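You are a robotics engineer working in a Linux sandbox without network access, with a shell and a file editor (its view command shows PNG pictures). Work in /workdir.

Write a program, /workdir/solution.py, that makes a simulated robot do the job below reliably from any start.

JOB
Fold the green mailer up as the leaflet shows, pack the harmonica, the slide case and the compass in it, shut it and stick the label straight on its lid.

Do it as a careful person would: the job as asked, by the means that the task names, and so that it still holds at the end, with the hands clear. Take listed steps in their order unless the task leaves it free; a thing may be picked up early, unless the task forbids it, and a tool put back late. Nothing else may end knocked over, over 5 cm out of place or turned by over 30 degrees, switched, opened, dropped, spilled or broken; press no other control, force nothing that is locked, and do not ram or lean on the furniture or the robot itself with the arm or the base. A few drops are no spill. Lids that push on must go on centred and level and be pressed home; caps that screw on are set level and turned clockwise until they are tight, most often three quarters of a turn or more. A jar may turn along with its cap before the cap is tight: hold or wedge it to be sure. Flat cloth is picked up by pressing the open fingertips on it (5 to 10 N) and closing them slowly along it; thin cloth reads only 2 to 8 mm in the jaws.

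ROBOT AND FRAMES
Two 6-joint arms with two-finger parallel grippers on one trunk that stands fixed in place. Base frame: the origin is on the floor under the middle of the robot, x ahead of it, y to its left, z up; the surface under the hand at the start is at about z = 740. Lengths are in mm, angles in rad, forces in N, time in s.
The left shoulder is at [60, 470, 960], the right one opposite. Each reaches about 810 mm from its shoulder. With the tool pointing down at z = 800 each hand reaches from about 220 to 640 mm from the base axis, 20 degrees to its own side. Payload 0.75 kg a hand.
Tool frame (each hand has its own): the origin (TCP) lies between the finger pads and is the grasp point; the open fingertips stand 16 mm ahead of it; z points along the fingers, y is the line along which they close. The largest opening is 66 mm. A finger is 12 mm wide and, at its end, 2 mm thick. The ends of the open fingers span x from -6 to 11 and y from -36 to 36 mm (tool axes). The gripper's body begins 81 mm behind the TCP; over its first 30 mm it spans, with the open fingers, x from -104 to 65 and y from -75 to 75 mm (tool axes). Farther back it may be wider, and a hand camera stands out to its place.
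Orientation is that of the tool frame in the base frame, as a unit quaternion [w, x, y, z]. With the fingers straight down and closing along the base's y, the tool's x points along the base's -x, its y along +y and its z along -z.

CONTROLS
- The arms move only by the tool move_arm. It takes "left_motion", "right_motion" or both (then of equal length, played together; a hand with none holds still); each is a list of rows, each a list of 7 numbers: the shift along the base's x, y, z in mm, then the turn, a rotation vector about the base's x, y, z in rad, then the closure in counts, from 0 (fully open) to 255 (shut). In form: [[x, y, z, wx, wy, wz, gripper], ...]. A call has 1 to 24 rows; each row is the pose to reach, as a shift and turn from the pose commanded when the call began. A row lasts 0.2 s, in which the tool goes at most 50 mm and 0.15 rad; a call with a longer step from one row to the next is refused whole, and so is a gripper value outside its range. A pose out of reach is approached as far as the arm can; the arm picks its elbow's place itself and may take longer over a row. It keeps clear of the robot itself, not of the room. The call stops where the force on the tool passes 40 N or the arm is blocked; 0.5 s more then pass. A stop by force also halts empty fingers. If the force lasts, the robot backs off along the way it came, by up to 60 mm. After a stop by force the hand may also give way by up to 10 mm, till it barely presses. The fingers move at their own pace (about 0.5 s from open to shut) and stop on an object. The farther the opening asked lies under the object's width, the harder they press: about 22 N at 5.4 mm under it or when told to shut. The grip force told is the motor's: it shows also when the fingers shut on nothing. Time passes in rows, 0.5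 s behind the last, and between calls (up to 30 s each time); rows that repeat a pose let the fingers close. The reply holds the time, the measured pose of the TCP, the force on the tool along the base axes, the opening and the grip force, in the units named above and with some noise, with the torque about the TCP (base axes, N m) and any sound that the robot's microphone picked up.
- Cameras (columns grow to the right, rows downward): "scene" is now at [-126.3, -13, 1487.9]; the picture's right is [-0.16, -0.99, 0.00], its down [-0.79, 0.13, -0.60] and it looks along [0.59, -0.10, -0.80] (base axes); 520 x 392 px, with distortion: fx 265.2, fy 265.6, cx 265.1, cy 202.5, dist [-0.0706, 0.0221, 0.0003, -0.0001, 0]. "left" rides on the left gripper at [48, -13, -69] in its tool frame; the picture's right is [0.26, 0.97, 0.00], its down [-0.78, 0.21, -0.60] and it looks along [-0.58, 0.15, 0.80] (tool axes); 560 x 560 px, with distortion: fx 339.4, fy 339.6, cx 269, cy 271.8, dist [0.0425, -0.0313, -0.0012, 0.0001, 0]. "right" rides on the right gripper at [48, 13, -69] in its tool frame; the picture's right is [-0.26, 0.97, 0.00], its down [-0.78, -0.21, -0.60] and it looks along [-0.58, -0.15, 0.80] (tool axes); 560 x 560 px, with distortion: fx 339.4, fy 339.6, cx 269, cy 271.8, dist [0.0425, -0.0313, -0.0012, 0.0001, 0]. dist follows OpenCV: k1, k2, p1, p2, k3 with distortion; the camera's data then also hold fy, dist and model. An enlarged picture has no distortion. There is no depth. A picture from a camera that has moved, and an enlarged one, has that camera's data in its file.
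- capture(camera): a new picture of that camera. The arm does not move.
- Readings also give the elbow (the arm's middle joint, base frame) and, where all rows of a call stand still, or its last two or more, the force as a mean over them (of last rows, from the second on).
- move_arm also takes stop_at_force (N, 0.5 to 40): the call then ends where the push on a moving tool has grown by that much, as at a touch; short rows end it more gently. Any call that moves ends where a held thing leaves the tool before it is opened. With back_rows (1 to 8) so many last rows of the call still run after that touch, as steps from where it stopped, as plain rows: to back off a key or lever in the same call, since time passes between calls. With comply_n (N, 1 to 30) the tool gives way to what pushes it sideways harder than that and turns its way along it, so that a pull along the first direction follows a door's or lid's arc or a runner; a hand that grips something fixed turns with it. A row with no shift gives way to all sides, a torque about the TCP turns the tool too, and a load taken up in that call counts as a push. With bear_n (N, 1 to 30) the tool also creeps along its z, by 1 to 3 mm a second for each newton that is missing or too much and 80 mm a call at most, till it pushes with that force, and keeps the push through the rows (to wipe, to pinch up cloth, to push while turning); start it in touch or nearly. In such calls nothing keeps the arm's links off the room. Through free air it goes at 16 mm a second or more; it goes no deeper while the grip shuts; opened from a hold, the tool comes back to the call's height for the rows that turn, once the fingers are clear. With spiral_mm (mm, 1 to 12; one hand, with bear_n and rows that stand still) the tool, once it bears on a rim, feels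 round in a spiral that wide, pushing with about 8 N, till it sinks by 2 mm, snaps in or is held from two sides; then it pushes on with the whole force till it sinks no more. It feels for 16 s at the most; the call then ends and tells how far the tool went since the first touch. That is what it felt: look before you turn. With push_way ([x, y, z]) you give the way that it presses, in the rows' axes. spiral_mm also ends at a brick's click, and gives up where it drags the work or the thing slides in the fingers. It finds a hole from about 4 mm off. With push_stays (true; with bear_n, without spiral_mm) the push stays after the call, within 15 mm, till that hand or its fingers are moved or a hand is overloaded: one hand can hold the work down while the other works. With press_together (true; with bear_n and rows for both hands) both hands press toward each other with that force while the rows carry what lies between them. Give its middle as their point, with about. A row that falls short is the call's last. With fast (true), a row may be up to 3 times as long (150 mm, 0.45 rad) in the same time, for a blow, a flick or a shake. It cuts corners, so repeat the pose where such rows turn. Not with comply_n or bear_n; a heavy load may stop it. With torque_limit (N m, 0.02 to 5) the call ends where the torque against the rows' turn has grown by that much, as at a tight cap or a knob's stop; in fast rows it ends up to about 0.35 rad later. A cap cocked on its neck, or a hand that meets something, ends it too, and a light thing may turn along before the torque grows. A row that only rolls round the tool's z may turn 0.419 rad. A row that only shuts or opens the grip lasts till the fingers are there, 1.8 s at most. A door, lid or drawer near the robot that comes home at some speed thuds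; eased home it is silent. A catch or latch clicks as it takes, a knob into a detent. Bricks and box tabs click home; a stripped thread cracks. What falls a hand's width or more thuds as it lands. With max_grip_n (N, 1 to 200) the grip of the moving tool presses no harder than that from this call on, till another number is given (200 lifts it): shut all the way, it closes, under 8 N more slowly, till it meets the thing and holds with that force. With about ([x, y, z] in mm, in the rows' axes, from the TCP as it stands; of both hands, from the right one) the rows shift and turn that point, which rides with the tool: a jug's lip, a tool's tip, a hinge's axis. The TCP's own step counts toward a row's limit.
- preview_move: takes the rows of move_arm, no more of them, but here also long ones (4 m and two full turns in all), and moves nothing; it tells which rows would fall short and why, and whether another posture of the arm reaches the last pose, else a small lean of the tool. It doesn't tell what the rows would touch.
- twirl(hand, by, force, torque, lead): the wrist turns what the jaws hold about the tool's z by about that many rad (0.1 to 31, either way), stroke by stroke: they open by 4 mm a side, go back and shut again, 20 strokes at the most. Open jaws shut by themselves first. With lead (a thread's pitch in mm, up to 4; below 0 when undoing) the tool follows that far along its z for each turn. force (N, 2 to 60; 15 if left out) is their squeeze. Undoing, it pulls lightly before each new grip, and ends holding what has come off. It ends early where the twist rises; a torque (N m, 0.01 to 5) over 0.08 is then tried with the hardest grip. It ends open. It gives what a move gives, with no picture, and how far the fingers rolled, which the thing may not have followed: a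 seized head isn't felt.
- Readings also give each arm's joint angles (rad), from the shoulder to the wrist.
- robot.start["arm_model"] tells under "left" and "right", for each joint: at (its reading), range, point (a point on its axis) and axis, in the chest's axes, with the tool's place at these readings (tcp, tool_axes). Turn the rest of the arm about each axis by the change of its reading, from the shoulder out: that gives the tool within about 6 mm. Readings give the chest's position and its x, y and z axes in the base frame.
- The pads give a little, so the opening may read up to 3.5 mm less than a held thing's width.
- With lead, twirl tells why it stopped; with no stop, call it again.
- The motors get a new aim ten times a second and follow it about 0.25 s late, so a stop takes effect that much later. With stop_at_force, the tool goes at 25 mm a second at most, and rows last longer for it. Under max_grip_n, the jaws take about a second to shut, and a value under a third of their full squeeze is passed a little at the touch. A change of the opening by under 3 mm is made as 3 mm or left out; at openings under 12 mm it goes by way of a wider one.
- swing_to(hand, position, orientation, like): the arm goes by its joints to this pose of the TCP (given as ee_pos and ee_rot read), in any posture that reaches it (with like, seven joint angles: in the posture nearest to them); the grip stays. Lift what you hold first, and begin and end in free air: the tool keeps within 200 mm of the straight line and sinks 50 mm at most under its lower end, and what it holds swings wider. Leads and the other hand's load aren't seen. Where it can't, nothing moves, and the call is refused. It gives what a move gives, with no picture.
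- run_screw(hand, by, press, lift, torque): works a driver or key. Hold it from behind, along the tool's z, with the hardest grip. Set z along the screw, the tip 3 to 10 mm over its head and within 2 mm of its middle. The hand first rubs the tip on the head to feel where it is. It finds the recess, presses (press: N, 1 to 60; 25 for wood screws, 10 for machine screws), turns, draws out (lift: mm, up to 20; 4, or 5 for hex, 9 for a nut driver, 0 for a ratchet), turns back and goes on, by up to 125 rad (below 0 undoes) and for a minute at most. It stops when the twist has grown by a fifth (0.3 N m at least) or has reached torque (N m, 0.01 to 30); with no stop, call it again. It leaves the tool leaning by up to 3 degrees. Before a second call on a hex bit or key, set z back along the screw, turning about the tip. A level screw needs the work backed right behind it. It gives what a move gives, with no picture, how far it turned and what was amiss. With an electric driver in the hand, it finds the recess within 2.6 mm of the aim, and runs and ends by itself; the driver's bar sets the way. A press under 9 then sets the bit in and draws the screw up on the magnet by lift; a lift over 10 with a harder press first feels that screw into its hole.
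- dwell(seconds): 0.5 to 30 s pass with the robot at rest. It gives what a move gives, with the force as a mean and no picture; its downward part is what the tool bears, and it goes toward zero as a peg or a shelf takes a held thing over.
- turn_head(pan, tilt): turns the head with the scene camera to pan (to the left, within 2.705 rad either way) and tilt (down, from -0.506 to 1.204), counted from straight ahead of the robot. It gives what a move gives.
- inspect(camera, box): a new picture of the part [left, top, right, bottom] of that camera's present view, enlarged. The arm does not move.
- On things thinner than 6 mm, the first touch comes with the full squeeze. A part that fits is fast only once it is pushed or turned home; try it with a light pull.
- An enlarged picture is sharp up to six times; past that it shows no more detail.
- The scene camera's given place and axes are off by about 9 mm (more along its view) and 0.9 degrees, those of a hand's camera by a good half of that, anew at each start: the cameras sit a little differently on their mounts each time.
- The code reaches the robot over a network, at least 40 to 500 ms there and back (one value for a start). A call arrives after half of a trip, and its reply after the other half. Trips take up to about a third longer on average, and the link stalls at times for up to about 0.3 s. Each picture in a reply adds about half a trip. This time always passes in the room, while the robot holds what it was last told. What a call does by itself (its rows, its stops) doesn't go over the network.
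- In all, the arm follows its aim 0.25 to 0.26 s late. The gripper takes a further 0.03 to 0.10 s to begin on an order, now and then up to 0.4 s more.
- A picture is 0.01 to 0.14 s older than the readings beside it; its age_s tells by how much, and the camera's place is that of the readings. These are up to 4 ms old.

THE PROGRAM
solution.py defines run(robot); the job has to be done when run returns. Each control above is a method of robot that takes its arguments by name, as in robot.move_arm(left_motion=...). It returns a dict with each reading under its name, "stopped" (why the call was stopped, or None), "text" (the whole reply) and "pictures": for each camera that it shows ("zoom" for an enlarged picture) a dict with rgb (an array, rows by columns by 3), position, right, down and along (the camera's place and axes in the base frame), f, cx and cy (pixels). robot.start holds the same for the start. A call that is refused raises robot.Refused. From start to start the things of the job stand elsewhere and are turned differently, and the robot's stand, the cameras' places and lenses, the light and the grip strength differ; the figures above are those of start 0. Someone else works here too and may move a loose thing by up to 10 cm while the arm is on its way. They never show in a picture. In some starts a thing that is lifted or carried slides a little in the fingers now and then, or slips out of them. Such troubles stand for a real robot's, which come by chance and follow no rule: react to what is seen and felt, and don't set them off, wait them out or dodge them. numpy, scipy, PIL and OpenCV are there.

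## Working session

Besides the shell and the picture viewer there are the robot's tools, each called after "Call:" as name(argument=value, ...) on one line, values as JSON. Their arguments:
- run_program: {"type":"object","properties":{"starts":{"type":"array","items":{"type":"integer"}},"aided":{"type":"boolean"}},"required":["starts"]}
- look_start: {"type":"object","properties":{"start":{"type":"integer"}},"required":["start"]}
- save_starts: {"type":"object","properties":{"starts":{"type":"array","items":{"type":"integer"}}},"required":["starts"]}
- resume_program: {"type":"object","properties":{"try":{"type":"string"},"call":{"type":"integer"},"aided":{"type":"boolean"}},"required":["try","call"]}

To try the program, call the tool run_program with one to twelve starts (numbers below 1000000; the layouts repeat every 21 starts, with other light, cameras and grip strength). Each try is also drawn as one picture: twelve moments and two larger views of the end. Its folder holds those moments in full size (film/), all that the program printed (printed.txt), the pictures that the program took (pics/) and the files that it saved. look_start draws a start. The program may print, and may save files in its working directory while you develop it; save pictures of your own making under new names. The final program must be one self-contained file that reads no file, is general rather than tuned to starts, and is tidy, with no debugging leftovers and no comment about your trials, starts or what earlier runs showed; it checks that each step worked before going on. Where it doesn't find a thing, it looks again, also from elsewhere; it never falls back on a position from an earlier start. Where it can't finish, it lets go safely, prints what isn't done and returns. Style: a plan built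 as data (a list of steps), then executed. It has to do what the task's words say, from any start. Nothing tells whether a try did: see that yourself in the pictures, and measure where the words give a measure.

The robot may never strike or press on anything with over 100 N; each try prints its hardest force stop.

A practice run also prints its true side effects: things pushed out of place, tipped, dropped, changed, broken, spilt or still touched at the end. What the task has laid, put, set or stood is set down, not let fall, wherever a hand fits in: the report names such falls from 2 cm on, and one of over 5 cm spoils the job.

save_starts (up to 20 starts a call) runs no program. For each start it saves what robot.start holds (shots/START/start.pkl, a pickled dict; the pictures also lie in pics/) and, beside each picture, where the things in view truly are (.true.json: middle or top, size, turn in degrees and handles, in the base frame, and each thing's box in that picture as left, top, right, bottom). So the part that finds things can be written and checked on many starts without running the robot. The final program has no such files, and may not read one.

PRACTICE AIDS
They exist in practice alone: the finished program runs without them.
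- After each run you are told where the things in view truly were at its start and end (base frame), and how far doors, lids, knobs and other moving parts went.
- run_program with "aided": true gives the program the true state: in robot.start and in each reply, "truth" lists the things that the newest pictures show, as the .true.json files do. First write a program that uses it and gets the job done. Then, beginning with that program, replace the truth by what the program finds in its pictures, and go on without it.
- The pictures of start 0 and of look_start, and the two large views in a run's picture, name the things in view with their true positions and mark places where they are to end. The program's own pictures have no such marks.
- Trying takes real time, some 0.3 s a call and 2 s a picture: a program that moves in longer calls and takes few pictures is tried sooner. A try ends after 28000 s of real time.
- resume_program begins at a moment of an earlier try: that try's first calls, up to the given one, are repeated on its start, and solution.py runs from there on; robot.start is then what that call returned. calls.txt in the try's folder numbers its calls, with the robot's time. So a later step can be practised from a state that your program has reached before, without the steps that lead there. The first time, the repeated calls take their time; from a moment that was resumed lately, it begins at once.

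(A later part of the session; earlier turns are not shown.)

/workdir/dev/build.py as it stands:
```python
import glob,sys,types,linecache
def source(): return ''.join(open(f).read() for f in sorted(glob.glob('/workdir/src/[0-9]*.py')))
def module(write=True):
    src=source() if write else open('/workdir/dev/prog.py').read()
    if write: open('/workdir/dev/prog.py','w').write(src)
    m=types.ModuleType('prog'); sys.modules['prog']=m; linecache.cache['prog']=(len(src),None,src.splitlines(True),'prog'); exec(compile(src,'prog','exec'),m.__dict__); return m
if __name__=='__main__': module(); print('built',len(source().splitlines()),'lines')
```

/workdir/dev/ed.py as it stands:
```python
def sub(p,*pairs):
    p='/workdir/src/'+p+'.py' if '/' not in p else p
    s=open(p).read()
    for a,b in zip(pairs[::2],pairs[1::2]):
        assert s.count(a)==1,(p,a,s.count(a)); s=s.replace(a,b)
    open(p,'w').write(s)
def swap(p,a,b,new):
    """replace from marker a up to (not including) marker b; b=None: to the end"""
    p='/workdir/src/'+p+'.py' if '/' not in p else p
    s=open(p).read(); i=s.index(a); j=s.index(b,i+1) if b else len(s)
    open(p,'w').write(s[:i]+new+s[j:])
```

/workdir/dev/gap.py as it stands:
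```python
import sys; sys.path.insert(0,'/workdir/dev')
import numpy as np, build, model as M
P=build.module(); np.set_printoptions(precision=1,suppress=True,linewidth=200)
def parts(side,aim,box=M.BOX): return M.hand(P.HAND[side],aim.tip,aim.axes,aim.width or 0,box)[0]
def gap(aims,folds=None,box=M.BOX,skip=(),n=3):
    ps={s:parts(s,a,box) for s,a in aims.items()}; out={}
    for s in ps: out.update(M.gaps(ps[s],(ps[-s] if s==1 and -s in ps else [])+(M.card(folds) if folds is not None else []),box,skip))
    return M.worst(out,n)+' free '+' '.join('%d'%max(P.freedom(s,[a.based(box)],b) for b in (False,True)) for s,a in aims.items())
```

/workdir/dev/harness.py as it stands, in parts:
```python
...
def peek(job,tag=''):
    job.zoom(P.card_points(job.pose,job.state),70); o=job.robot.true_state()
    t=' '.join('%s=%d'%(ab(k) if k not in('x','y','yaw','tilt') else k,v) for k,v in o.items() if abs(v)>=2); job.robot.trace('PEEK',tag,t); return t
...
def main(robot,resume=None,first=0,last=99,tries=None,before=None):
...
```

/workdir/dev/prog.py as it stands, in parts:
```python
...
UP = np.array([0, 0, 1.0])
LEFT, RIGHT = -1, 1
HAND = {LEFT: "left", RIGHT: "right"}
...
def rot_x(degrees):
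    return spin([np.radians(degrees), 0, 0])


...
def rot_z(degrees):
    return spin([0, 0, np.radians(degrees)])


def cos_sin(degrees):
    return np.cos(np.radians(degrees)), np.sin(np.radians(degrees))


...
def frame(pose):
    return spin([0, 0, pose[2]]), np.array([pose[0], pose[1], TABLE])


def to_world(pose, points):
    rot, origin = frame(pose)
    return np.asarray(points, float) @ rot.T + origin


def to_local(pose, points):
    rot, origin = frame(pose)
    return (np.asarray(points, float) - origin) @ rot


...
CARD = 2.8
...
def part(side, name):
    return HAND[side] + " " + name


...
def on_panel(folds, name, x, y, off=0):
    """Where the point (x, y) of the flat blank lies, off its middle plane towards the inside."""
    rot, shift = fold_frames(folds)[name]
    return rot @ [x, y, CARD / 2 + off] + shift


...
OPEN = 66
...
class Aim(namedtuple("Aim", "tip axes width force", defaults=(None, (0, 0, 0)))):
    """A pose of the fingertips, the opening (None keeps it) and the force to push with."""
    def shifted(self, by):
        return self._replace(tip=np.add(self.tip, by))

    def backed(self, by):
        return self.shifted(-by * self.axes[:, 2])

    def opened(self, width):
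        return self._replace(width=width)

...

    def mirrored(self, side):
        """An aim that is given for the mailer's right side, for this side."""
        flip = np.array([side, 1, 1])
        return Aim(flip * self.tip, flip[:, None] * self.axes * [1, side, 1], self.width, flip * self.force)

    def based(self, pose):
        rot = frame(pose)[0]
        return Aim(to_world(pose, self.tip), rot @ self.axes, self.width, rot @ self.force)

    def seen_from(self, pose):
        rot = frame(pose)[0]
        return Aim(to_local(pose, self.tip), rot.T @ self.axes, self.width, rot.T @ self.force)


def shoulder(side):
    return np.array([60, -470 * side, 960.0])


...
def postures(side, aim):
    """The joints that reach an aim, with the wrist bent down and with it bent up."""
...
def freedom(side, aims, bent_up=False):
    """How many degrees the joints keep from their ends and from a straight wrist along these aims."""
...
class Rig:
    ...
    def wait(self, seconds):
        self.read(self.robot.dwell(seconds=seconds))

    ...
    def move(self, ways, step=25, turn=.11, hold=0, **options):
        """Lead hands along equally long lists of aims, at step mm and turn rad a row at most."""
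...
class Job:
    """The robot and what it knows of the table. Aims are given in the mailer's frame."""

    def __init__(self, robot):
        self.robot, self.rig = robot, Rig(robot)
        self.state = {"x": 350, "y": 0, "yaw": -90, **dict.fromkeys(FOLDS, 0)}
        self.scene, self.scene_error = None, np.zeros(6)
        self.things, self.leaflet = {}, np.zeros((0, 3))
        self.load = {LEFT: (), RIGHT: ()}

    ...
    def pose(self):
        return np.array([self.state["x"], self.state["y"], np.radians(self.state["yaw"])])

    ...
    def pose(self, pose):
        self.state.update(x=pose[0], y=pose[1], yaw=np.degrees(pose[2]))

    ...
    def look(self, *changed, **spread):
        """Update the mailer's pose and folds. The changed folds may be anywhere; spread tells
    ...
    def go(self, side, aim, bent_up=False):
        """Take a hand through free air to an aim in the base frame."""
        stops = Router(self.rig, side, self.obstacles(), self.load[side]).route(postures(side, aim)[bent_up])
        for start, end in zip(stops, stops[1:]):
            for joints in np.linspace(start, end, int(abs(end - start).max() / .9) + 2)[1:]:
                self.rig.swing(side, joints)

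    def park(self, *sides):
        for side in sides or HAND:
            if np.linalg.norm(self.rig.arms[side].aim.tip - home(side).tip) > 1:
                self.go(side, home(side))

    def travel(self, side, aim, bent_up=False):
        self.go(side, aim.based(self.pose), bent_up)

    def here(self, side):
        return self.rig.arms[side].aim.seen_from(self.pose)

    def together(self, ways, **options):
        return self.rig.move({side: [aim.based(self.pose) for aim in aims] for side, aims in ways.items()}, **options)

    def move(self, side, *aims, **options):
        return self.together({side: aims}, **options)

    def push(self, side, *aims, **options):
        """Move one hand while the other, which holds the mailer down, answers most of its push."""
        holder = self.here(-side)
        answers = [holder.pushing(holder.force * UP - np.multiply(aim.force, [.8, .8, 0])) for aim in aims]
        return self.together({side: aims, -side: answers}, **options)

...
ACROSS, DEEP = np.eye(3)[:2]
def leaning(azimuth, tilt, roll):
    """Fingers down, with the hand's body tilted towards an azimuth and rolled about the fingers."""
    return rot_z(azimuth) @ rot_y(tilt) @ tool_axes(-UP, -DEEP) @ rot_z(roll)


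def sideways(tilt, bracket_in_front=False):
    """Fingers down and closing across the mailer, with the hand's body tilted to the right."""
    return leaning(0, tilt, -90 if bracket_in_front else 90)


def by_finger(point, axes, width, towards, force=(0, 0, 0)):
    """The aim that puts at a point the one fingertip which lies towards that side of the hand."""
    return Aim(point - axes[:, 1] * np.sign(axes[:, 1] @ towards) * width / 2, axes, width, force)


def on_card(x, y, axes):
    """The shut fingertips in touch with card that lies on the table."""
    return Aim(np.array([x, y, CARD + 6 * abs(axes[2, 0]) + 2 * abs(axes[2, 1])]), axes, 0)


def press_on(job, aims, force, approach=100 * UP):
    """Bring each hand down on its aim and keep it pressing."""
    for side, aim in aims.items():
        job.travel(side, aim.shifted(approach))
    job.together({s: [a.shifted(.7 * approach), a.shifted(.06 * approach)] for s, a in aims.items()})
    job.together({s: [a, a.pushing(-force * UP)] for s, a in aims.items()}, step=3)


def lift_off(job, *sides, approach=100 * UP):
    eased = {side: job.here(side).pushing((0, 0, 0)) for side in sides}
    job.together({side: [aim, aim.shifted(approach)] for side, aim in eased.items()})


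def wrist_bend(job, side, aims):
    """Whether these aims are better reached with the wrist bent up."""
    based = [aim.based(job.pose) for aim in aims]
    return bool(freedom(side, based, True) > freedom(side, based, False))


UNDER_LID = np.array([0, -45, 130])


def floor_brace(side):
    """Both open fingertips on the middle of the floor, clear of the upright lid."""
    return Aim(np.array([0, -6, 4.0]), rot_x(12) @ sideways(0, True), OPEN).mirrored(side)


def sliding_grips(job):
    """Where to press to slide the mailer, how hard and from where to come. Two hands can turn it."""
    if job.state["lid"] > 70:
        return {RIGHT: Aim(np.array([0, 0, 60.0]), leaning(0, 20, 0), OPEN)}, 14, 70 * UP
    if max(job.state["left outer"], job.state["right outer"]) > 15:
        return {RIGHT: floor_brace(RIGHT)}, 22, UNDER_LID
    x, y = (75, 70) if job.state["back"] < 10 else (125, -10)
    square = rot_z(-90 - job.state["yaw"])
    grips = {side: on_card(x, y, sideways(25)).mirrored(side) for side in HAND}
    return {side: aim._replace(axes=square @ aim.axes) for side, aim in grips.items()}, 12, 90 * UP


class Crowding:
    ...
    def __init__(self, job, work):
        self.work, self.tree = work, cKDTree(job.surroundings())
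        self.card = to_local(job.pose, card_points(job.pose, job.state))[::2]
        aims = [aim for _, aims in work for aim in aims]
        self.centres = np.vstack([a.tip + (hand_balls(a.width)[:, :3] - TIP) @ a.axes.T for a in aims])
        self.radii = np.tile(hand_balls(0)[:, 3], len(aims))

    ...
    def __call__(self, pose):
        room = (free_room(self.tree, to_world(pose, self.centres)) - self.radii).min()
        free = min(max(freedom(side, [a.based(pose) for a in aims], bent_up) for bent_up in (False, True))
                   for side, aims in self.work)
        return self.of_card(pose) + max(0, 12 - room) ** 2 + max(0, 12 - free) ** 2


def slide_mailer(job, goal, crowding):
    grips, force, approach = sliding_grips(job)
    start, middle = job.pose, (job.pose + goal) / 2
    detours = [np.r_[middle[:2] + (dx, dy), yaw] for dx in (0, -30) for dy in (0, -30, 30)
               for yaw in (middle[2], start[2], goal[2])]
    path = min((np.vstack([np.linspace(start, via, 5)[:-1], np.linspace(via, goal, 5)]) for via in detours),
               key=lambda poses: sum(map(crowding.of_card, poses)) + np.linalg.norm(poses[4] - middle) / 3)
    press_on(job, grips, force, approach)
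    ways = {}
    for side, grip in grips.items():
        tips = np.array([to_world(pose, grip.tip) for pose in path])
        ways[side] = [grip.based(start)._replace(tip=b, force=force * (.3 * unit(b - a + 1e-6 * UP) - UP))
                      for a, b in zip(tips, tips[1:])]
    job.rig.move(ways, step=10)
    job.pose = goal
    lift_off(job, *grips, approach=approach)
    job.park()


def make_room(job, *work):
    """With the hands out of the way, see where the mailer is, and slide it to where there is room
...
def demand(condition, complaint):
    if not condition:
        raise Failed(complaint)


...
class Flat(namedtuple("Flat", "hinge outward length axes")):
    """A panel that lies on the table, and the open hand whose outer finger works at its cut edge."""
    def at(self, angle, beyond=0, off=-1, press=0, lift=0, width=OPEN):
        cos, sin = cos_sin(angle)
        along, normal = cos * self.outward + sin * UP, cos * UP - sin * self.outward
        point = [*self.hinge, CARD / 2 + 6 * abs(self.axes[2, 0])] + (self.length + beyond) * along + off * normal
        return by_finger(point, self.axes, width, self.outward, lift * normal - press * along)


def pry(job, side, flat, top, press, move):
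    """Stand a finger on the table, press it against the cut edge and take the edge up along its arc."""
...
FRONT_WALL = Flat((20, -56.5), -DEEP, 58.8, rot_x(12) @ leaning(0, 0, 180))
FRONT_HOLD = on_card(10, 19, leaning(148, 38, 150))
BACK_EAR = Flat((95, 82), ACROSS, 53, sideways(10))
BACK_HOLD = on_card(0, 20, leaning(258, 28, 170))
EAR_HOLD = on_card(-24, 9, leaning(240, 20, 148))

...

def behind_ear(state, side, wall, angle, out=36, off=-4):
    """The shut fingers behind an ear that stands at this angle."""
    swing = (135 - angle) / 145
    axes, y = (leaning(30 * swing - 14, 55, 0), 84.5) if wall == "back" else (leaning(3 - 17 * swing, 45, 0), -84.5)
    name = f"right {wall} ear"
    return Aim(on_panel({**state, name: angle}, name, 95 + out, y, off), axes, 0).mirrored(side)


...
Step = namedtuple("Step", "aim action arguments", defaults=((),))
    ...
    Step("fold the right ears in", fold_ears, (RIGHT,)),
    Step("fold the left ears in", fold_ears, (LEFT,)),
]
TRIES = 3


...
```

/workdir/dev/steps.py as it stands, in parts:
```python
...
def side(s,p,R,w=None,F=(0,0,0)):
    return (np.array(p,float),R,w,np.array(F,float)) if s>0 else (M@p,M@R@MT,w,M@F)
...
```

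```bash
cd /workdir; cat > /tmp/e1.py <<'EOF'
import sys; sys.path.insert(0,'/workdir/dev')
from ed import *
swap('20_arms','    def mirrored(self, side):','def shoulder(side):','''    def mirrored(self, side):
        flip = np.array([side, 1, 1])
        return Aim(flip * self.tip, flip[:, None] * self.axes * [1, side, 1], self.width, flip * self.force)

    def based(self, pose, side):
        """In the base frame, an aim that is written for the right hand in the frame of this pose.
        The left hand works in its mirror image."""
        rot, aim = frame(pose)[0], self.mirrored(side)
        return Aim(to_world(pose, aim.tip), rot @ aim.axes, aim.width, rot @ aim.force)

    def seen_from(self, pose, side):
        rot = frame(pose)[0]
        return Aim(to_local(pose, self.tip), rot.T @ self.axes, self.width, rot.T @ self.force).mirrored(side)


''')
sub('50_job','Aims are given in the mailer\'s frame."""','Aims are given in the mailer\'s frame, with x\n    towards the side of the hand that they are for."""',
 'self.go(side, aim.based(self.pose), bent_up)','self.go(side, aim.based(self.pose, side), bent_up)',
 'aim.seen_from(self.pose)','aim.seen_from(self.pose, side)',
 '[aim.based(self.pose) for aim in aims]','[aim.based(self.pose, side) for aim in aims]',
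 'holder.force * UP - np.multiply(aim.force, [.8, .8, 0])','holder.force * UP + np.multiply(aim.force, [.8, -.8, 0])')
sub('60_handling','based = [aim.based(job.pose) for aim in aims]','based = [aim.based(job.pose, side) for aim in aims]',
 '''def floor_brace(side):
    """Both open fingertips on the middle of the floor, clear of the upright lid."""
    return Aim(np.array([0, -6, 4.0]), rot_x(12) @ sideways(0, True), OPEN).mirrored(side)


''','',
 'UNDER_LID = np.array([0, -45, 130])\n','UNDER_LID = np.array([0, -45, 130])\nFLOOR_BRACE = Aim(np.array([0, -6, 4.0]), rot_x(12) @ sideways(0, True), OPEN)\n',
 'floor_brace(RIGHT)','FLOOR_BRACE',
 '''    square = rot_z(-90 - job.state["yaw"])
    grips = {side: on_card(x, y, sideways(25)).mirrored(side) for side in HAND}
    return {side: aim._replace(axes=square @ aim.axes) for side, aim in grips.items()}, 12, 90 * UP''',
 '''    return {side: on_card(x, y, rot_z(side * (-90 - job.state["yaw"])) @ sideways(25)) for side in HAND}, 12, 90 * UP''',
 'aims = [aim for _, aims in work for aim in aims]','aims = [aim.mirrored(side) for side, aims in work for aim in aims]',
 '[a.based(pose) for a in aims]','[a.based(pose, side) for a in aims]',
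 'tips = np.array([to_world(pose, grip.tip) for pose in path])','tips = np.array([grip.based(pose, side).tip for pose in path])',
 'grip.based(start)._replace','grip.based(start, side)._replace')
sub('65_walls','on_card(10, 19, leaning(148, 38, 150))','on_card(-10, 19, leaning(32, 38, -150))',
 'on_card(0, 20, leaning(258, 28, 170))','on_card(0, 20, leaning(-78, 28, -170))',
 'EAR_HOLD = on_card(-24, 9, leaning(240, 20, 148))','FLOOR_HOLD = on_card(24, 9, leaning(-60, 20, -148))')
swap('65_walls','def behind_ear(',None,'''def behind_ear(state, wall, angle, out=36, off=-4):
    """The shut fingers behind an ear that stands at this angle."""
    swing, name = (135 - angle) / 145, f"right {wall} ear"
    axes, y = (leaning(30 * swing - 14, 55, 0), 80) if wall == "back" else (leaning(3 - 17 * swing, 45, 0), -80)
    return Aim(on_panel({**state, name: angle}, name, 95 + out, y, off), axes, 0)


def fold_ears(job, side):
    make_room(job, (-side, [FLOOR_HOLD]),
              *[(side, [behind_ear(job.state, wall, a, 45, -14) for a in (-10, 140)]) for wall in ("back", "front")])
    press_on(job, {-side: FLOOR_HOLD}, 15, 110 * UP)
    job.look()
    names = [part(side, wall + " ear") for wall in ("back", "front")]
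    for wall, name in zip(("back", "front"), names):
        def behind(*place):
            return behind_ear(job.state, wall, *place)

        start = job.state[name]
        if start > 75:
            continue
        clear = behind(start - 10, 45, -14)
        job.travel(side, clear.shifted(45 * ACROSS + 80 * UP), wrist_bend(job, side, [clear, behind(140)]))
        job.move(side, clear.shifted(35 * ACROSS + 45 * UP), clear)
        job.move(side, *map(behind, np.linspace(start, 152, 11)), step=9)
        job.rig.wait(16)
        clear = behind(75, 36, -14)
        job.move(side, *map(behind, np.linspace(152, 85, 4)), clear, clear.shifted(45 * ACROSS + 60 * UP), step=14)
        job.state[name] = 88
    lift_off(job, -side, approach=110 * UP)
    job.park()
    job.look(*names, front=5, back=5)
    demand(min(job.state[name] for name in names) > 70, "an ear is not folded in")


''')
sub('/workdir/dev/gap.py','def parts(side,aim,box=M.BOX): return','def parts(side,aim,box=M.BOX):\n    aim=aim.mirrored(side); return','[a.based(box)]','[a.based(box,s)]')
EOF
python3 /tmp/e1.py; cat > src/70_sides.py <<'EOF'
# ---------------------------------------------------------------- step: a side wall

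SIDE_WALL = Flat((159.6, 0), ACROSS, 61, sideways(10, True))


def astride(x, z, lean, width, towards=ACROSS, force=(0, 0, 0)):
    """The jaws across the side wall, with the outer fingertip at (x, z), or the one that lies towards."""
    return by_finger(np.array([x, 0, z]), rot_x(12) @ sideways(lean, True), width, towards, force)


def behind_inner_wall(folds, depth, lean, width=OPEN, towards=ACROSS, force=0, off=-2):
    """A fingertip that pushes on the inner wall's back, depth mm from its crease. The folds are
    those of the outer wall, the rim and the inner wall."""
    ways = np.array(cos_sin(np.cumsum([*folds, 90])))
    x, z = ways @ [58, 6.8, depth, off] + [98.2, CARD / 2]
    return astride(x, z, lean, width, towards, force * np.insert(ways[:, -1], 1, 0))


def on_ears(z, width, down=0):
    """The open fingers on the top edges of both ears of the hand's own side."""
    return Aim(np.array([92, 0, z]), leaning(0, 65, 0), width, -down * UP)


EOF
cat > /tmp/g.py <<'EOF'
import sys; sys.path.insert(0,'/workdir/dev')
from gap import *
from prog import *
box=(385,10,-np.pi/2)
base=dict(F=76,B=72,fe=90,be=90)
for B in (72,90):
  print('B',B)
  for f,d,l in [((10,5,20),50,25),((25,5,22),48,35),((50,8,22),35,40),((75,8,22),20,45),((90,10,25),12,45),((90,50,28),13,45),((90,90,30),14,45),((90,90,30),14,35)]:
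    A=dict(base,B=B,ro=f[0],rt=f[1],ri=f[2]); print(f,d,l,gap({1:behind_inner_wall(f,d,l),-1:FLOOR_HOLD},A,box,skip=('l:f+/base','l:f-/base'),n=4))
print('ears')
for wall,k in (('back','rbe'),('front','rfe')):
  for a in (0,90,138,152):
    st=dict(front=80,back=78); A={'F':80,'B':78,k:a}
    if wall=='front': A['rbe']=90
    print(wall,a,gap({1:behind_ear(st,wall,a),-1:FLOOR_HOLD},A,box,skip=('l:f+/base','l:f-/base'),n=5))
EOF
python3 /tmp/g.py
```

```text
B 72
(10, 5, 20) 50 25 r:f+/ri=-1 l:rail/lfe=14 l:d405/F=25 l:f-/F=27 free 18 26
(25, 5, 22) 48 35 r:f+/ri=0 l:rail/lfe=14 l:d405/F=25 l:f-/F=27 free 23 26
(50, 8, 22) 35 40 r:f+/ri=0 l:rail/lfe=14 l:d405/F=25 l:f-/F=27 free 25 26
(75, 8, 22) 20 45 r:f+/ri=0 r:f+/rt=14 l:rail/lfe=14 r:f+/ro=19 free 26 26
(90, 10, 25) 12 45 r:f+/ri=0 r:f+/rt=8 r:f-/l:rail=12 r:f+/ro=13 free 25 26
(90, 50, 28) 13 45 r:f+/ri=-1 r:f-/l:rail=0 r:f+/rt=4 r:f+/ro=9 free 24 26
(90, 90, 30) 14 45 r:f+/rt=-2 r:f+/ri=-2 r:f+/ro=0 r:f-/l:rail=1 free 24 26
(90, 90, 30) 14 35 r:f-/l:rail=-3 r:f+/ri=-1 r:f+/rt=0 r:f+/ro=1 free 19 26
B 90
(10, 5, 20) 50 25 r:f+/ri=-1 l:cam/L=13 l:rail/lfe=14 l:cam/lw=20 free 18 26
(25, 5, 22) 48 35 r:f+/ri=0 l:cam/L=13 l:rail/lfe=14 l:cam/lw=20 free 23 26
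(50, 8, 22) 35 40 r:f+/ri=0 l:cam/L=13 l:rail/lfe=14 l:cam/lw=20 free 25 26
(75, 8, 22) 20 45 r:f+/ri=0 l:cam/L=13 r:f+/rt=14 l:rail/lfe=14 free 26 26
(90, 10, 25) 12 45 r:f+/ri=0 r:f+/rt=8 r:f-/l:rail=12 r:cam/rw=12 free 25 26
(90, 50, 28) 13 45 r:f+/ri=-1 r:f-/l:rail=0 r:f+/rt=4 r:cam/rw=9 free 24 26
(90, 90, 30) 14 45 r:f+/rt=-2 r:f+/ri=-2 r:f+/ro=0 r:f-/l:rail=1 free 24 26
(90, 90, 30) 14 35 r:f-/l:rail=-3 r:f+/ri=-1 r:f+/rt=0 r:f+/ro=1 free 19 26
ears
back 0 r:f+/rbe=-3 r:f-/rbe=0 r:f+/ro=13 r:f-/ro=13 r:f+/rt=17 free 20 26
back 90 r:f+/rbe=0 r:f-/rbe=0 r:f+/base=20 r:f-/base=20 r:f+/ro=20 free 30 26
back 138 r:f-/rbe=0 r:f+/rbe=0 r:rail/rw=9 r:rail/rfe=15 r:f+/base=21 free 29 26
back 152 r:f-/rbe=0 r:f+/rbe=1 r:rail/rw=6 r:rail/rfe=10 r:f-/B=17 free 29 26
front 0 r:f-/rfe=-3 r:f+/rfe=0 r:f+/ro=14 r:f-/ro=14 r:f+/rt=19 free 29 26
front 90 r:f-/rfe=-1 r:f+/rfe=-1 r:f-/base=19 r:f+/ro=20 r:f-/ro=20 free 32 26
front 138 r:f+/rfe=-1 r:f-/rfe=0 r:f+/F=15 r:f-/F=22 r:f+/base=22 free 34 26
front 152 r:f+/rfe=0 r:f-/rfe=0 r:f+/F=10 r:f-/F=18 r:f-/base=18 free 33 26
```

```bash
cd /workdir; cat > src/70_sides.py <<'EOF'
# ---------------------------------------------------------------- step: a side wall

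SIDE_WALL = Flat((159.6, 0), ACROSS, 61, sideways(10, True))
ON_FLAT_SIDE = on_card(125, 0, leaning(0, 40, 0)).opened(OPEN)


def on_end(z, width=OPEN, down=0):
    """The flanks of the open fingers on the top edges of the ears, or on the finished side wall."""
    return Aim(np.array([88, 0, z]), leaning(0, 65, 0), width, -down * UP)


def astride(x, z, lean, width, force=(0, 0, 0), towards=ACROSS):
    """The jaws across the side wall, with the outer fingertip at (x, z), or else the inner one."""
    return by_finger(np.array([x, 0, z]), rot_x(min(12, z / 3)) @ sideways(lean, True), width, towards, force)


def behind_inner_wall(folds, depth, lean, width, force=0, off=-2, towards=ACROSS):
    """A fingertip that pushes on the inner wall's back, depth mm from its crease. The folds are
    those of the outer wall, the rim and the inner wall."""
    ways = np.array(cos_sin(np.cumsum([*folds, 90])))
    x, z = ways @ [58, 6.8, depth, off] + [98.2, CARD / 2]
    return astride(x, z, lean, width, force * np.insert(ways[:, -1], 1, 0), towards)


UNDER_EDGE = [astride(232, 4, 18, OPEN), astride(211, 4, 20, OPEN), astride(208, 22, 27, OPEN, (0, 0, 1))]
STANDING_UP = [behind_inner_wall(folds, depth, lean, OPEN, force) for folds, depth, lean, force in (
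    ((25, 5, 22), 46, 35, 2), ((45, 8, 22), 37, 40, 2), ((70, 8, 22), 22, 45, 2), ((90, 10, 25), 12, 45, 4))]
CREASING = [behind_inner_wall((90, rim, 28), 13, 45, width, 7) for rim, width in ((25, OPEN), (50, 55), (80, 50))]


def crease_side(job, side):
    """Stand the outer wall up and push close beside the rim, which folds the rim's outer crease first."""
    outer, roll = part(side, "outer"), part(side, "roll")
    hold = on_end(64) if job.state[part(-side, "roll")] > 150 else ON_FLAT_SIDE
    make_room(job, (-side, [hold]), (side, [SIDE_WALL.at(0, 8), *UNDER_EDGE, *STANDING_UP, *CREASING]))
    press_on(job, {-side: hold}, 18, 60 * UP)
    job.look()
    for press in (9, 12, 12):
        if job.state[outer] + job.state[roll] < 10:
            pry(job, side, SIDE_WALL, 48, press, job.move)
            job.move(side, SIDE_WALL.at(15, 25).shifted(30 * UP))
            job.look(roll)
    demand(job.state[outer] + job.state[roll] >= 10, "the side wall's edge did not come up")
    job.move(side, UNDER_EDGE[0].shifted(8 * UP), step=12)
    job.move(side, *UNDER_EDGE, step=5); peek(job, 'under')
    job.move(side, *STANDING_UP[:2], step=7); peek(job, '45')
    job.move(side, *STANDING_UP[2:], step=7); peek(job, '90')
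    job.push(side, *CREASING, step=3); peek(job, 'creased')
    job.rig.wait(12)
    job.push(side, behind_inner_wall((85, 50, 20), 13, 45, OPEN), behind_inner_wall((50, 35, 15), 13, 45, OPEN, off=-8), step=8)
    job.move(side, job.here(side).backed(40).shifted(40 * UP))
    job.state.update({outer: 50, roll: 60})
    job.look(outer, roll)


def lock_side(job, side):
    outer, roll = part(side, "outer"), part(side, "roll")
    if job.state[part(-side, "roll")] < 150:
        lift_off(job, -side, approach=95 * UP)
        job.move(-side, on_end(110), on_end(72), step=20)
        job.move(-side, on_end(62), on_end(60, OPEN, 8), step=3)
        job.move(-side, on_end(51, 36, 8), step=1.5)
        job.state.update(front=88, back=88)
        peek(job, 'on ears')

    def inside(folds, depth, lean, width, force=2, off=-2):
        return behind_inner_wall(folds, depth, lean, width, force, off, -ACROSS)

    job.travel(side, inside((45, 30, 15), 44, 14, 40, 0, -25).shifted(30 * UP))
    job.move(side, inside((45, 30, 15), 44, 14, 40, 0, -15), inside((70, 45, 18), 44, 18, 60), inside((90, 55, 20), 44, 20, OPEN), step=8)
    peek(job, 'up')
    job.move(side, inside((90, 85, 25), 44, 18, 56), step=6); peek(job, 'level')
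    job.move(side, astride(101, 16, 12, 43, (-1, 0, 0)), astride(101, 13, 5, 32), step=4, turn=.05); peek(job, '32')
    job.move(side, astride(100, 14, 5, 24), step=2); peek(job, '24')
    job.move(side, astride(100, 16, 5, 12).opened(0), step=2, hold=5, max_grip_n=200); peek(job, 'shut')
    job.move(side, astride(100, 16, 5, 10, -8 * UP).opened(0), hold=2); peek(job, 'down')
    for lean in (-2, -8, -14):
        said = job.move(side, astride(100, 16, lean, 10, -8 * UP).opened(0), hold=1, turn=.03); peek(job, str(lean))
        if "click" in said:
            break


EOF
cat > /tmp/g.py <<'EOF'
import sys; sys.path.insert(0,'/workdir/dev')
from gap import *
from prog import *
box=(385,10,-np.pi/2)
base=dict(F=76,B=72,fe=90,be=90)
def inside(folds, depth, lean, width, force=2, off=-2):
        return behind_inner_wall(folds, depth, lean, width, force, off, -ACROSS)
print(gap({1:CREASING[1],-1:ON_FLAT_SIDE},dict(base,ro=90,rt=50,ri=28),box,skip=('l:f+/lo','l:f-/lo'),n=8))
print(gap({1:CREASING[1],-1:on_end(64)},dict(base,B=90,F=90,ro=90,rt=50,ri=28,lo=90,lt=80,li=100),box,skip=('r:f+/r',),n=12))
for f,a in [((45,30,15),inside((45, 30, 15), 44, 14, 40, 0, -15)),((70,45,18),inside((70, 45, 18), 44, 18, 60)),((90,55,20),inside((90, 55, 20), 44, 20, OPEN)),((90,85,25),inside((90, 85, 25), 44, 18, 56)),
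  ((90,95,42),astride(101, 16, 12, 43)),((90,95,58),astride(101, 13, 5, 32)),((90,70,110),astride(100, 16, -14, 10))]:
  print(f,a.tip,gap({1:a,-1:on_end(51,36)},dict(base,B=90,F=90,ro=f[0],rt=f[1],ri=f[2]),box,skip=('l:f+/l','l:f-/l'),n=6))
EOF
python3 /tmp/g.py
```

```text
r:f+/ri=-1 r:f+/rt=4 r:f+/ro=9 l:f+/lt=10 l:f-/lt=10 r:f+/rfe=13 l:f+/li=13 l:f-/li=13 free 24 34
l:f+/lw=-2 l:f+/lt=-1 l:f-/lt=-1 l:f+/li=0 l:f-/li=0 l:f+/lo=0 l:f-/lo=0 l:f+/lbe=1 l:f-/lfe=1 r:cam/rw=8 l:f+/L=14 l:f+/B=14 free 24 32
(45, 30, 15) [175.4   1.   88.2] r:f-/ri=9 l:rail/lw=22 l:f+/B=23 l:f-/F=23 l:f+/L=24 l:cam/li=29 free 31 30
(70, 45, 18) [115.1   1.9  86.5] r:f-/ri=-1 r:f+/ri=21 r:f+/rt=21 l:rail/lw=22 l:f+/B=23 l:f-/F=23 free 31 30
(90, 55, 20) [81.7  2.3 65.6] r:f-/ri=0 r:cam/rw=7 r:f+/rt=13 r:f+/rbe=13 r:f+/ro=13 r:f+/rfe=13 free 28 30
(90, 85, 25) [76.   1.8 38.4] r:f-/ri=0 r:f+/ro=3 r:f+/rfe=5 r:f+/rbe=5 r:cam/rw=8 r:f+/rt=12 free 27 30
(90, 95, 42) [80.  -0.4 20.5] r:f-/ri=-1 r:f+/ro=1 r:cam/rw=1 r:f+/rfe=4 r:f+/rbe=4 r:cam/L=9 free 31 30
(90, 95, 58) [85.1 -0.1 14.4] r:f-/ri=-1 r:cam/rw=0 r:f+/ro=1 r:f+/rbe=4 r:f+/rfe=4 r:cam/L=6 free 28 30
(90, 70, 110) [95.1  0.1 14.8] r:f+/ro=-6 r:f+/rt=-6 r:f+/rfe=-1 r:f+/ri=0 r:f+/rbe=0 r:f-/ri=0 free 19 30
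```

```bash
cd /workdir; python3 - <<'EOF'
import sys; sys.path.insert(0,'/workdir/dev')
from ed import *
sub('70_sides','np.array([x, 0, z]), rot_x(min(12, z / 3)) @','np.array([x, -3, z]), rot_x(12) @','hold = on_end(64) if','hold = on_end(64, 36) if')
sub('90_plan','''    Step("fold the left ears in", fold_ears, (LEFT,)),
''','''    Step("fold the left ears in", fold_ears, (LEFT,)),
    Step("crease the right side", crease_side, (RIGHT,)),
    Step("lock the right side", lock_side, (RIGHT,)),
''')
EOF
python3 dev/build.py; cat > solution.py <<'EOF'
import sys; sys.path.insert(0,'/workdir/dev')
from harness import *
def run(robot): main(robot,resume=('079_start11',164),first=4,tries=1)
EOF
```

```text
built 1549 lines
```

Call:
resume_program(try="079_start11", call=164, aided=true)

```text
start 11: the program ran to its end; ended at 577 s after 95 calls; force stops 0; side effects: none; picture: runs/083_start11/film.png
truly, at the start (base frame, mm): green mailer middle [356.0, -4.0, 741.0], turned -90.0 degrees; harmonica middle [379.0, -297.0, 757.0], turned 5.0 degrees; green mailer inside top [360.0, -4.0, 743.0], turned -90.0 degrees; slide case middle [365.0, -468.0, 756.0], turned 6.0 degrees; compass middle [402.0, -382.0, 756.0], turned -18.0 degrees; label middle [367.0, 372.0, 815.0], turned -97.0 degrees; green mailer front wall middle [271.0, -4.0, 741.0], turned to 0.0 degrees (shut 90.0, open 0.0); green mailer left front ear middle [272.0, 116.0, 741.0], turned to -0.0 degrees (shut 90.0, open 0.0); green mailer left outer wall middle [357.0, 123.0, 741.0], turned to -0.0 degrees (shut 90.0, open 0.0); green mailer right front ear middle [271.0, -123.0, 741.0], turned to -0.0 degrees (shut 90.0, open 0.0); green mailer back wall middle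 [442.0, -5.0, 741.0], turned to -0.0 degrees (shut 90.0, open 0.0); green mailer right outer wall middle [355.0, -132.0, 741.0], turned to -0.0 degrees (shut 90.0, open 0.0); green mailer left wall top middle [357.0, 156.0, 741.0], turned to 0.0 degrees (shut 90.0, open 0.0); green mailer left back ear middle [441.0, 115.0, 741.0], turned to 0.0 degrees (shut 90.0, open 0.0); green mailer right wall top middle [355.0, -164.0, 741.0], turned to 0.0 degrees (shut 90.0, open 0.0); green mailer left inner wall middle [357.0, 187.0, 741.0], turned to 0.0 degrees (shut 90.0, open 0.0)
truly, at the end (base frame, mm): green mailer middle [392.0, 12.0, 742.0], turned -88.0 degrees; harmonica middle [379.0, -297.0, 757.0], turned 5.0 degrees; green mailer inside top [396.0, 12.0, 743.0], turned -88.0 degrees; slide case middle [365.0, -468.0, 756.0], turned 6.0 degrees; compass middle [402.0, -382.0, 756.0], turned -18.0 degrees; label middle [367.0, 372.0, 815.0], turned -97.0 degrees; label feeder middle [412.0, 366.0, 777.0], turned -97.0 degrees; keepsake board middle [382.0, -382.0, 744.0], turned 2.0 degrees; green mailer left inner wall middle [387.0, 203.0, 742.0], turned to -0.0 degrees (shut 90.0, open 0.0); green mailer right inner wall middle [398.0, -178.0, 754.0], turned to 11.5 degrees (shut 90.0, open 0.0); green mailer left wall top middle [388.0, 172.0, 742.0], turned to 0.2 degrees (shut 90.0, open 0.0); green mailer right wall top middle [397.0, -148.0, 743.0], turned to 10.0 degrees (shut 90.0, open 0.0); green mailer left lid wing middle [491.0, 123.0, 846.0], turned to 0.0 degrees (shut 90.0, open 0.0); green mailer left front ear middle [350.0, 106.0, 775.0], turned to 89.9 degrees (shut 90.0, open 0.0); green mailer left outer wall middle [389.0, 139.0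, 741.0], turned to -0.0 degrees (shut 90.0, open 0.0); green mailer right front ear middle [355.0, -85.0, 775.0], turned to 88.2 degrees (shut 90.0, open 0.0)
truly, parts that move: green mailer front wall turns from 90 (shut) to 0 (open) degrees: 0 at the start, 0 to 83.8 on the way, 74.8 at the end; green mailer left front ear turns from 90 (shut) to 0 (open) degrees: -0 at the start, -0.9 to 150.5 on the way, 89.9 at the end; green mailer left outer wall turns from 90 (shut) to 0 (open) degrees: -0 at the start, -0 to 0.6 on the way, -0 at the end; green mailer right front ear turns from 90 (shut) to 0 (open) degrees: -0 at the start, -0.9 to 147.7 on the way, 88.2 at the end; green mailer back wall turns from 90 (shut) to 0 (open) degrees: -0 at the start, -0 to 137.2 on the way, 66.8 at the end; green mailer right outer wall turns from 90 (shut) to 0 (open) degrees: -0 at the start, -0 to 5.4 on the way, 0.5 at the end; green mailer left wall top turns from 90 (shut) to 0 (open) degrees: 0 at the start, 0 to 0.2 on the way, 0.2 at the end; green mailer left back ear turns from 90 (shut) to 0 (open) degrees: 0 at the start, -1.2 to 152.6 on the way, 91.3 at the end
246 crease_side:1464 right hand out of reach, approached as far as the arm can: row 8 (row 8: joint 6 at its end (1 is at the shoulder); short by 6.0 mm and 0.035 rad)
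Trouble while trying to crease the right side: a place is out of reach
FAILED 6 crease the right side @225 390,11,-88.3 d[ 0.4 -0.3 -0.3] F=75/? B=64/? lfe=90/89 lbe=92/91 rfe=88/88 rbe=91/? rr=21/10+11
```

```bash
cd /workdir; grep -E "PEEK|LOOK|END|SNAP|click|stopped" runs/083_start11/trace.txt | cut -c1-200
```

```text
164 SNAP 4 fold the right ears in
165 LOOK 391,9,-88.7 d[0.  0.4 0.3] F=83/? B=78/? rbe=10/? rr=0/1+0 
171 LOOK 391,8,-88.7 d[ 0.3 -0.   0.4] F=83/82 B=78/79 lr=0/0+-1 rbe=10/? 
195 LOOK 391,8,-88.7 d[ 0.6 -0.5  0.3] F=76/? B=66/? rfe=88/88 rbe=91/? rr=0/1+0 
195 END 4 fold the right ears in True 391,8,-88.7 d[ 0.6 -0.5  0.3] F=76/? B=66/? rfe=88/88 rbe=91/? rr=0/1+0
195 SNAP 5 fold the left ears in
196 LOOK 391,8,-88.7 d[ 0.5 -0.5  0.3] F=76/? B=66/? rfe=88/88 rbe=91/? rr=0/1+0 
202 LOOK 392,8,-88.7 d[ 0.3 -0.   0.4] F=76/75 B=66/68 rfe=88/88 rbe=91/89 rr=0/1+-1 
225 LOOK 392,8,-88.8 d[0.  0.1 0.2] F=75/? B=64/? lfe=90/90 lbe=92/? rfe=88/88 rbe=91/? rr=0/1+0 
225 END 5 fold the left ears in True 392,8,-88.8 d[0.  0.1 0.2] F=75/? B=64/? lfe=90/90 lbe=92/? rfe=88/88 rbe=91/? rr=0/1+0
225 SNAP 6 crease the right side
226 LOOK 392,8,-88.8 d[0.1 0.  0.2] F=75/? B=64/? lfe=90/90 lbe=92/? rfe=88/88 rbe=91/? rr=0/1+0 
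232 LOOK 391,9,-88.4 d[ 0.1  0.3 -0.4] F=75/74 B=64/66 lfe=90/89 lbe=92/91 rfe=88/? rbe=91/? 
244 LOOK 390,11,-88.3 d[ 0.4 -0.3 -0.3] F=75/? B=64/? lfe=90/89 lbe=92/91 rfe=88/88 rbe=91/? rr=21/10+11 
259 END 6 crease the right side False 390,11,-88.3 d[ 0.4 -0.3 -0.3] F=75/? B=64/? lfe=90/89 lbe=92/91 rfe=88/88 rbe=91/? rr=21/10+11
259 SNAP end
```

```bash
cd /workdir; cat > /tmp/g.py <<'EOF'
import sys; sys.path.insert(0,'/workdir/dev')
from gap import *
from prog import *
def inside(folds, depth, lean, width, force=2, off=-2):
        return behind_inner_wall(folds, depth, lean, width, force, off, -ACROSS)
A=[SIDE_WALL.at(0,8),SIDE_WALL.at(48),*UNDER_EDGE,*STANDING_UP,*CREASING,inside((45, 30, 15), 44, 14, 40, 0, -15),inside((90, 55, 20), 44, 20, OPEN),astride(101, 13, 5, 32),astride(100, 16, -14, 10)]
for box in [(385,10,-np.pi/2),(350,60,-np.pi/2)]:
  for a in A:
    print(a.tip, *[np.degrees(q).round() for q in postures(1,a.based(box,1))])
EOF
python3 /tmp/g.py
```

```text
[196.1   0.    6.1] [  37.   32.  107.   14.   36. -153.] [  37.   32.  107. -166.  -36.   27.]
[168.7   0.   51.8] [  40.   28.  102.   11.   44. -147.] [  40.   28.  102. -169.  -44.   33.]
[200.6  -5.1  14. ] [  38.   25.  121.   29.   15. -171.] [  38.   25.  121. -151.  -15.    9.]
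[180.   -5.3  15. ] [  39.   27.  119.   34.   15. -174.] [  39.   27.  119. -146.  -15.    6.]
[178.6  -6.1  36.7] [ 36.  23. 122.  60.  17. 158.] [  36.   23.  122. -120.  -17.  -22.]
[159.5  -6.9  82.8] [ 35.  18. 122.  68.  24. 151.] [  35.   18.  122. -112.  -24.  -29.]
[129.5  -7.4 103.8] [ 37.  18. 120.  73.  26. 149.] [  37.   18.  120. -107.  -26.  -31.]
[ 94.3  -7.9 107.4] [ 39.  21. 116.  84.  27. 141.] [ 39.  21. 116. -96. -27. -39.]
[68.4 -7.9 99.9] [ 42.  25. 112.  84.  25. 143.] [ 42.  25. 112. -96. -25. -37.]
[62.8 -7.9 97.8] [ 43.  25. 112.  84.  25. 144.] [ 43.  25. 112. -96. -25. -36.]
[61.2 -7.  87.5] [ 43.  27. 111.  87.  25. 140.] [ 43.  27. 111. -93. -25. -40.]
[60.8 -6.7 75.8] [ 43.  29. 111.  91.  25. 136.] [ 43.  29. 111. -89. -25. -44.]
[175.4  -2.   88.2] [  42.   18.  113.    5.   31. -143.] [  42.   18.  113. -175.  -31.   37.]
[81.7 -0.7 65.6] [  49.   29.  101.    9.   28. -140.] [  49.   29.  101. -171.  -28.   40.]
[85.1 -3.3 14.4] [  54.   39.   91.  -10.   40. -119.] [ 54.  39.  91. 170. -40.  61.]
[95.1 -2.7 14.8] [  58.   48.   74.  -19.   65. -112.] [ 58.  48.  74. 161. -65.  68.]
[196.1   0.    6.1] [  46.   32.  105.   12.   36. -143.] [  46.   32.  105. -168.  -36.   37.]
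[168.7   0.   51.8] [  48.   29.   99.   10.   44. -138.] [  48.   29.   99. -170.  -44.   42.]
[200.6  -5.1  14. ] [  48.   26.  119.   15.   14. -149.] [  48.   26.  119. -165.  -14.   31.]
[180.   -5.3  15. ] [  49.   28.  117.   20.   13. -151.] [  49.   28.  117. -160.  -13.   29.]
[178.6  -6.1  36.7] [ 46.  24. 121.  54.  13. 173.] [  46.   24.  121. -126.  -13.   -7.]
[159.5  -6.9  82.8] [ 45.  19. 121.  68.  18. 159.] [  45.   19.  121. -112.  -18.  -21.]
[129.5  -7.4 103.8] [ 47.  19. 118.  74.  20. 155.] [  47.   19.  118. -106.  -20.  -25.]
[ 94.3  -7.9 107.4] [ 49.  23. 114.  87.  21. 145.] [ 49.  23. 114. -93. -21. -35.]
[68.4 -7.9 99.9] [ 51.  26. 109.  86.  19. 149.] [ 51.  26. 109. -94. -19. -31.]
[62.8 -7.9 97.8] [ 52.  27. 108.  85.  19. 149.] [ 52.  27. 108. -95. -19. -31.]
[61.2 -7.  87.5] [ 52.  29. 108.  89.  19. 145.] [ 52.  29. 108. -91. -19. -35.]
[60.8 -6.7 75.8] [ 52.  30. 108.  94.  19. 140.] [ 52.  30. 108. -86. -19. -40.]
[175.4  -2.   88.2] [  51.   19.  110.   -1.   32. -130.] [ 51.  19. 110. 179. -32.  50.]
[81.7 -0.7 65.6] [  57.   32.   95.    3.   30. -127.] [  57.   32.   95. -177.  -30.   53.]
[85.1 -3.3 14.4] [  61.   42.   84.  -11.   44. -112.] [ 61.  42.  84. 169. -44.  68.]
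[95.1 -2.7 14.8] [  64.   53.   64.  -18.   72. -108.] [ 64.  53.  64. 162. -72.  72.]
```

```bash
cd /workdir; cat > src/70_sides.py <<'EOF'
# ---------------------------------------------------------------- steps: the side walls

SIDE_WALL = Flat((159.6, 0), ACROSS, 61, sideways(10))
ON_FLAT_SIDE = on_card(125, 0, leaning(0, 40, 0)).opened(OPEN)


def on_end(z, width=OPEN, down=0):
    """The flanks of the open fingers on the top edges of the ears, or on the finished side wall."""
    return Aim(np.array([88, 0, z]), leaning(0, 65, 0), width, -down * UP)


def inner_wall_back(folds, depth, off=-2):
    """The point depth mm from the inner wall's crease, and the way to push there. The folds are
    those of the outer wall, the rim and the inner wall."""
    cos, sin = cos_sin(np.cumsum([*folds, 90]))
    ways = np.array([cos, np.zeros(4), sin])
    return ways @ [58, 6.8, depth, off] + [98.2, 0, CARD / 2], ways[:, -1]


def lifting(point, way, lean, force=0, width=OPEN):
    """The outer fingertip at a point, pushing that way."""
    return by_finger(np.array(point), sideways(lean), width, ACROSS, force * way)


def rolling(point, way, lean, force, width):
    """The inner fingertip at a point, pushing that way."""
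    return by_finger(point - 3 * DEEP, rot_x(12) @ sideways(lean, True), width, -ACROSS, force * way)


def astride(z, lean, width, force=(0, 0, 0), x=100):
    """The jaws round the side wall, with the outer fingertip on its outside."""
    return by_finger(np.array([x, -3, z]), rot_x(12) @ sideways(lean, True), width, ACROSS, force)


UNDER_EDGE = [lifting((232, 0, 4), UP, 18), lifting((211, 0, 4), UP, 20), lifting((208, 0, 22), UP, 27, 1)]
STANDING_UP = [lifting(*inner_wall_back(folds, depth), lean, force) for folds, depth, lean, force in (
    ((25, 5, 22), 46, 35, 2), ((45, 8, 22), 37, 40, 2), ((70, 8, 22), 22, 46, 2), ((90, 10, 25), 12, 48, 4))]
CREASING = [lifting(*inner_wall_back((90, rim, 28), 13), 48, 7, width) for rim, width in ((25, OPEN), (50, 55), (80, 50))]


def crease_side(job, side):
    """Stand the outer wall up and push close beside the rim, which folds the rim's outer crease first."""
    outer, roll = part(side, "outer"), part(side, "roll")
    hold = on_end(64, 36) if job.state[part(-side, "roll")] > 150 else ON_FLAT_SIDE
    make_room(job, (-side, [hold]), (side, [SIDE_WALL.at(0, 8), *UNDER_EDGE, *STANDING_UP, *CREASING]))
    press_on(job, {-side: hold}, 18, 60 * UP)
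    job.look()
    job.travel(side, SIDE_WALL.at(15, 25).shifted(50 * UP))
    for press in (9, 12, 12):
        if job.state[outer] + job.state[roll] < 10:
            pry(job, side, SIDE_WALL, 48, press, job.move)
            job.move(side, SIDE_WALL.at(15, 25).shifted(30 * UP))
            job.look(roll)
    demand(job.state[outer] + job.state[roll] >= 10, "the side wall's edge did not come up")
    job.move(side, UNDER_EDGE[0].shifted(8 * UP), step=12)
    job.move(side, *UNDER_EDGE, step=5); peek(job, 'under')
    job.move(side, *STANDING_UP[:2], step=7); peek(job, '45')
    job.move(side, *STANDING_UP[2:], step=7); peek(job, '90')
    job.push(side, *CREASING, step=3); peek(job, 'creased')
    job.rig.wait(12)
    job.push(side, lifting(*inner_wall_back((85, 50, 20), 13), 48), lifting(*inner_wall_back((50, 35, 15), 13, -8), 48), step=8)
    job.move(side, job.here(side).backed(40).shifted(40 * UP))
    job.state.update({outer: 50, roll: 60})
    job.look(outer, roll)


def lock_side(job, side):
    outer, roll = part(side, "outer"), part(side, "roll")
    if job.state[part(-side, "roll")] < 150:
        lift_off(job, -side, approach=95 * UP)
        job.move(-side, on_end(110), on_end(72), step=20)
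        job.move(-side, on_end(62), on_end(60, OPEN, 8), step=3)
        job.move(-side, on_end(51, 36, 8), step=1.5)
        job.state.update(front=88, back=88)
        peek(job, 'on ears')

    def inside(folds, lean, width, force=2, off=-2):
        return rolling(*inner_wall_back(folds, 44, off), lean, force, width)

    job.travel(side, inside((45, 30, 15), 14, 40, 0, -25).shifted(30 * UP))
    job.move(side, inside((45, 30, 15), 14, 40, 0, -15), inside((70, 45, 18), 18, 60), inside((90, 55, 20), 20, OPEN), step=8)
    peek(job, 'up')
    job.move(side, inside((90, 85, 25), 18, 56), step=6); peek(job, 'level')
    job.move(side, astride(16, 12, 43, x=101), astride(13, 5, 32, x=101), step=4, turn=.05); peek(job, '32')
    job.move(side, astride(14, 5, 24), step=2); peek(job, '24')
    job.move(side, astride(16, 5, 12).opened(0), step=2, hold=5, max_grip_n=200); peek(job, 'shut')
    job.move(side, astride(16, 5, 10, -8 * UP).opened(0), hold=2); peek(job, 'down')
    for lean in (-2, -8, -14):
        said = job.move(side, astride(16, lean, 10, -8 * UP).opened(0), hold=1, turn=.03); peek(job, str(lean))
        if "click" in said:
            break


EOF
cat > /tmp/g.py <<'EOF'
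import sys; sys.path.insert(0,'/workdir/dev')
from gap import *
from prog import *
box=(385,10,-np.pi/2)
for B in (64,90):
 base=dict(F=76,B=B,fe=90,be=90)
 for f,a in zip([(0,10,10)]*3+[(25,5,22),(45,8,22),(70,8,22),(90,10,25),(90,25,28),(90,50,28),(90,80,28)],UNDER_EDGE+STANDING_UP+CREASING):
  print(gap({1:a,-1:on_end(64,36)},dict(base,ro=f[0],rt=f[1],ri=f[2]),box,skip=('l:f+/l','l:f-/l','r:f+/r','r:f-/r'),n=3), freedom(1,[a.based(box,1)]).round())
EOF
python3 /tmp/g.py; sed -i "s/resume=('079_start11',164),first=4/resume=('083_start11',225),first=6/" solution.py
```

```text
l:rail/lw=33 l:f-/F=36 free 32 32 33.0
l:rail/lw=33 l:f-/F=36 free 32 32 33.0
l:rail/lw=33 l:f-/F=36 free 33 32 33.0
l:rail/lw=33 l:f-/F=36 free 37 32 38.0
l:rail/lw=33 l:f-/F=36 free 38 32 39.0
l:rail/lw=33 l:f-/F=36 free 38 32 39.0
r:d405/rw=27 l:rail/lw=33 l:f-/F=36 free 37 32 38.0
r:d405/rw=23 l:rail/lw=33 l:f-/F=36 free 37 32 38.0
r:d405/rw=19 r:d405/T=32 l:rail/lw=33 free 37 32 37.0
r:d405/rw=15 r:d405/T=32 l:rail/lw=33 free 36 32 37.0
l:rail/lw=23 l:f+/L=24 l:f+/B=25 free 32 32 33.0
l:rail/lw=23 l:f+/L=24 l:f+/B=25 free 32 32 33.0
l:rail/lw=23 l:f+/L=24 l:f+/B=25 free 33 32 33.0
l:rail/lw=23 l:f+/L=24 l:f+/B=25 free 37 32 38.0
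l:rail/lw=23 l:f+/L=24 l:f+/B=25 free 38 32 39.0
l:rail/lw=23 l:f+/L=24 r:f+/L=24 free 38 32 39.0
r:d405/rw=22 l:rail/lw=23 r:f+/T=23 free 37 32 38.0
r:d405/rw=19 l:rail/lw=23 r:f+/T=23 free 37 32 38.0
r:d405/rw=12 l:rail/lw=23 r:f+/T=23 free 37 32 37.0
r:d405/rw=12 r:brk/rw=20 l:rail/lw=23 free 36 32 37.0
```

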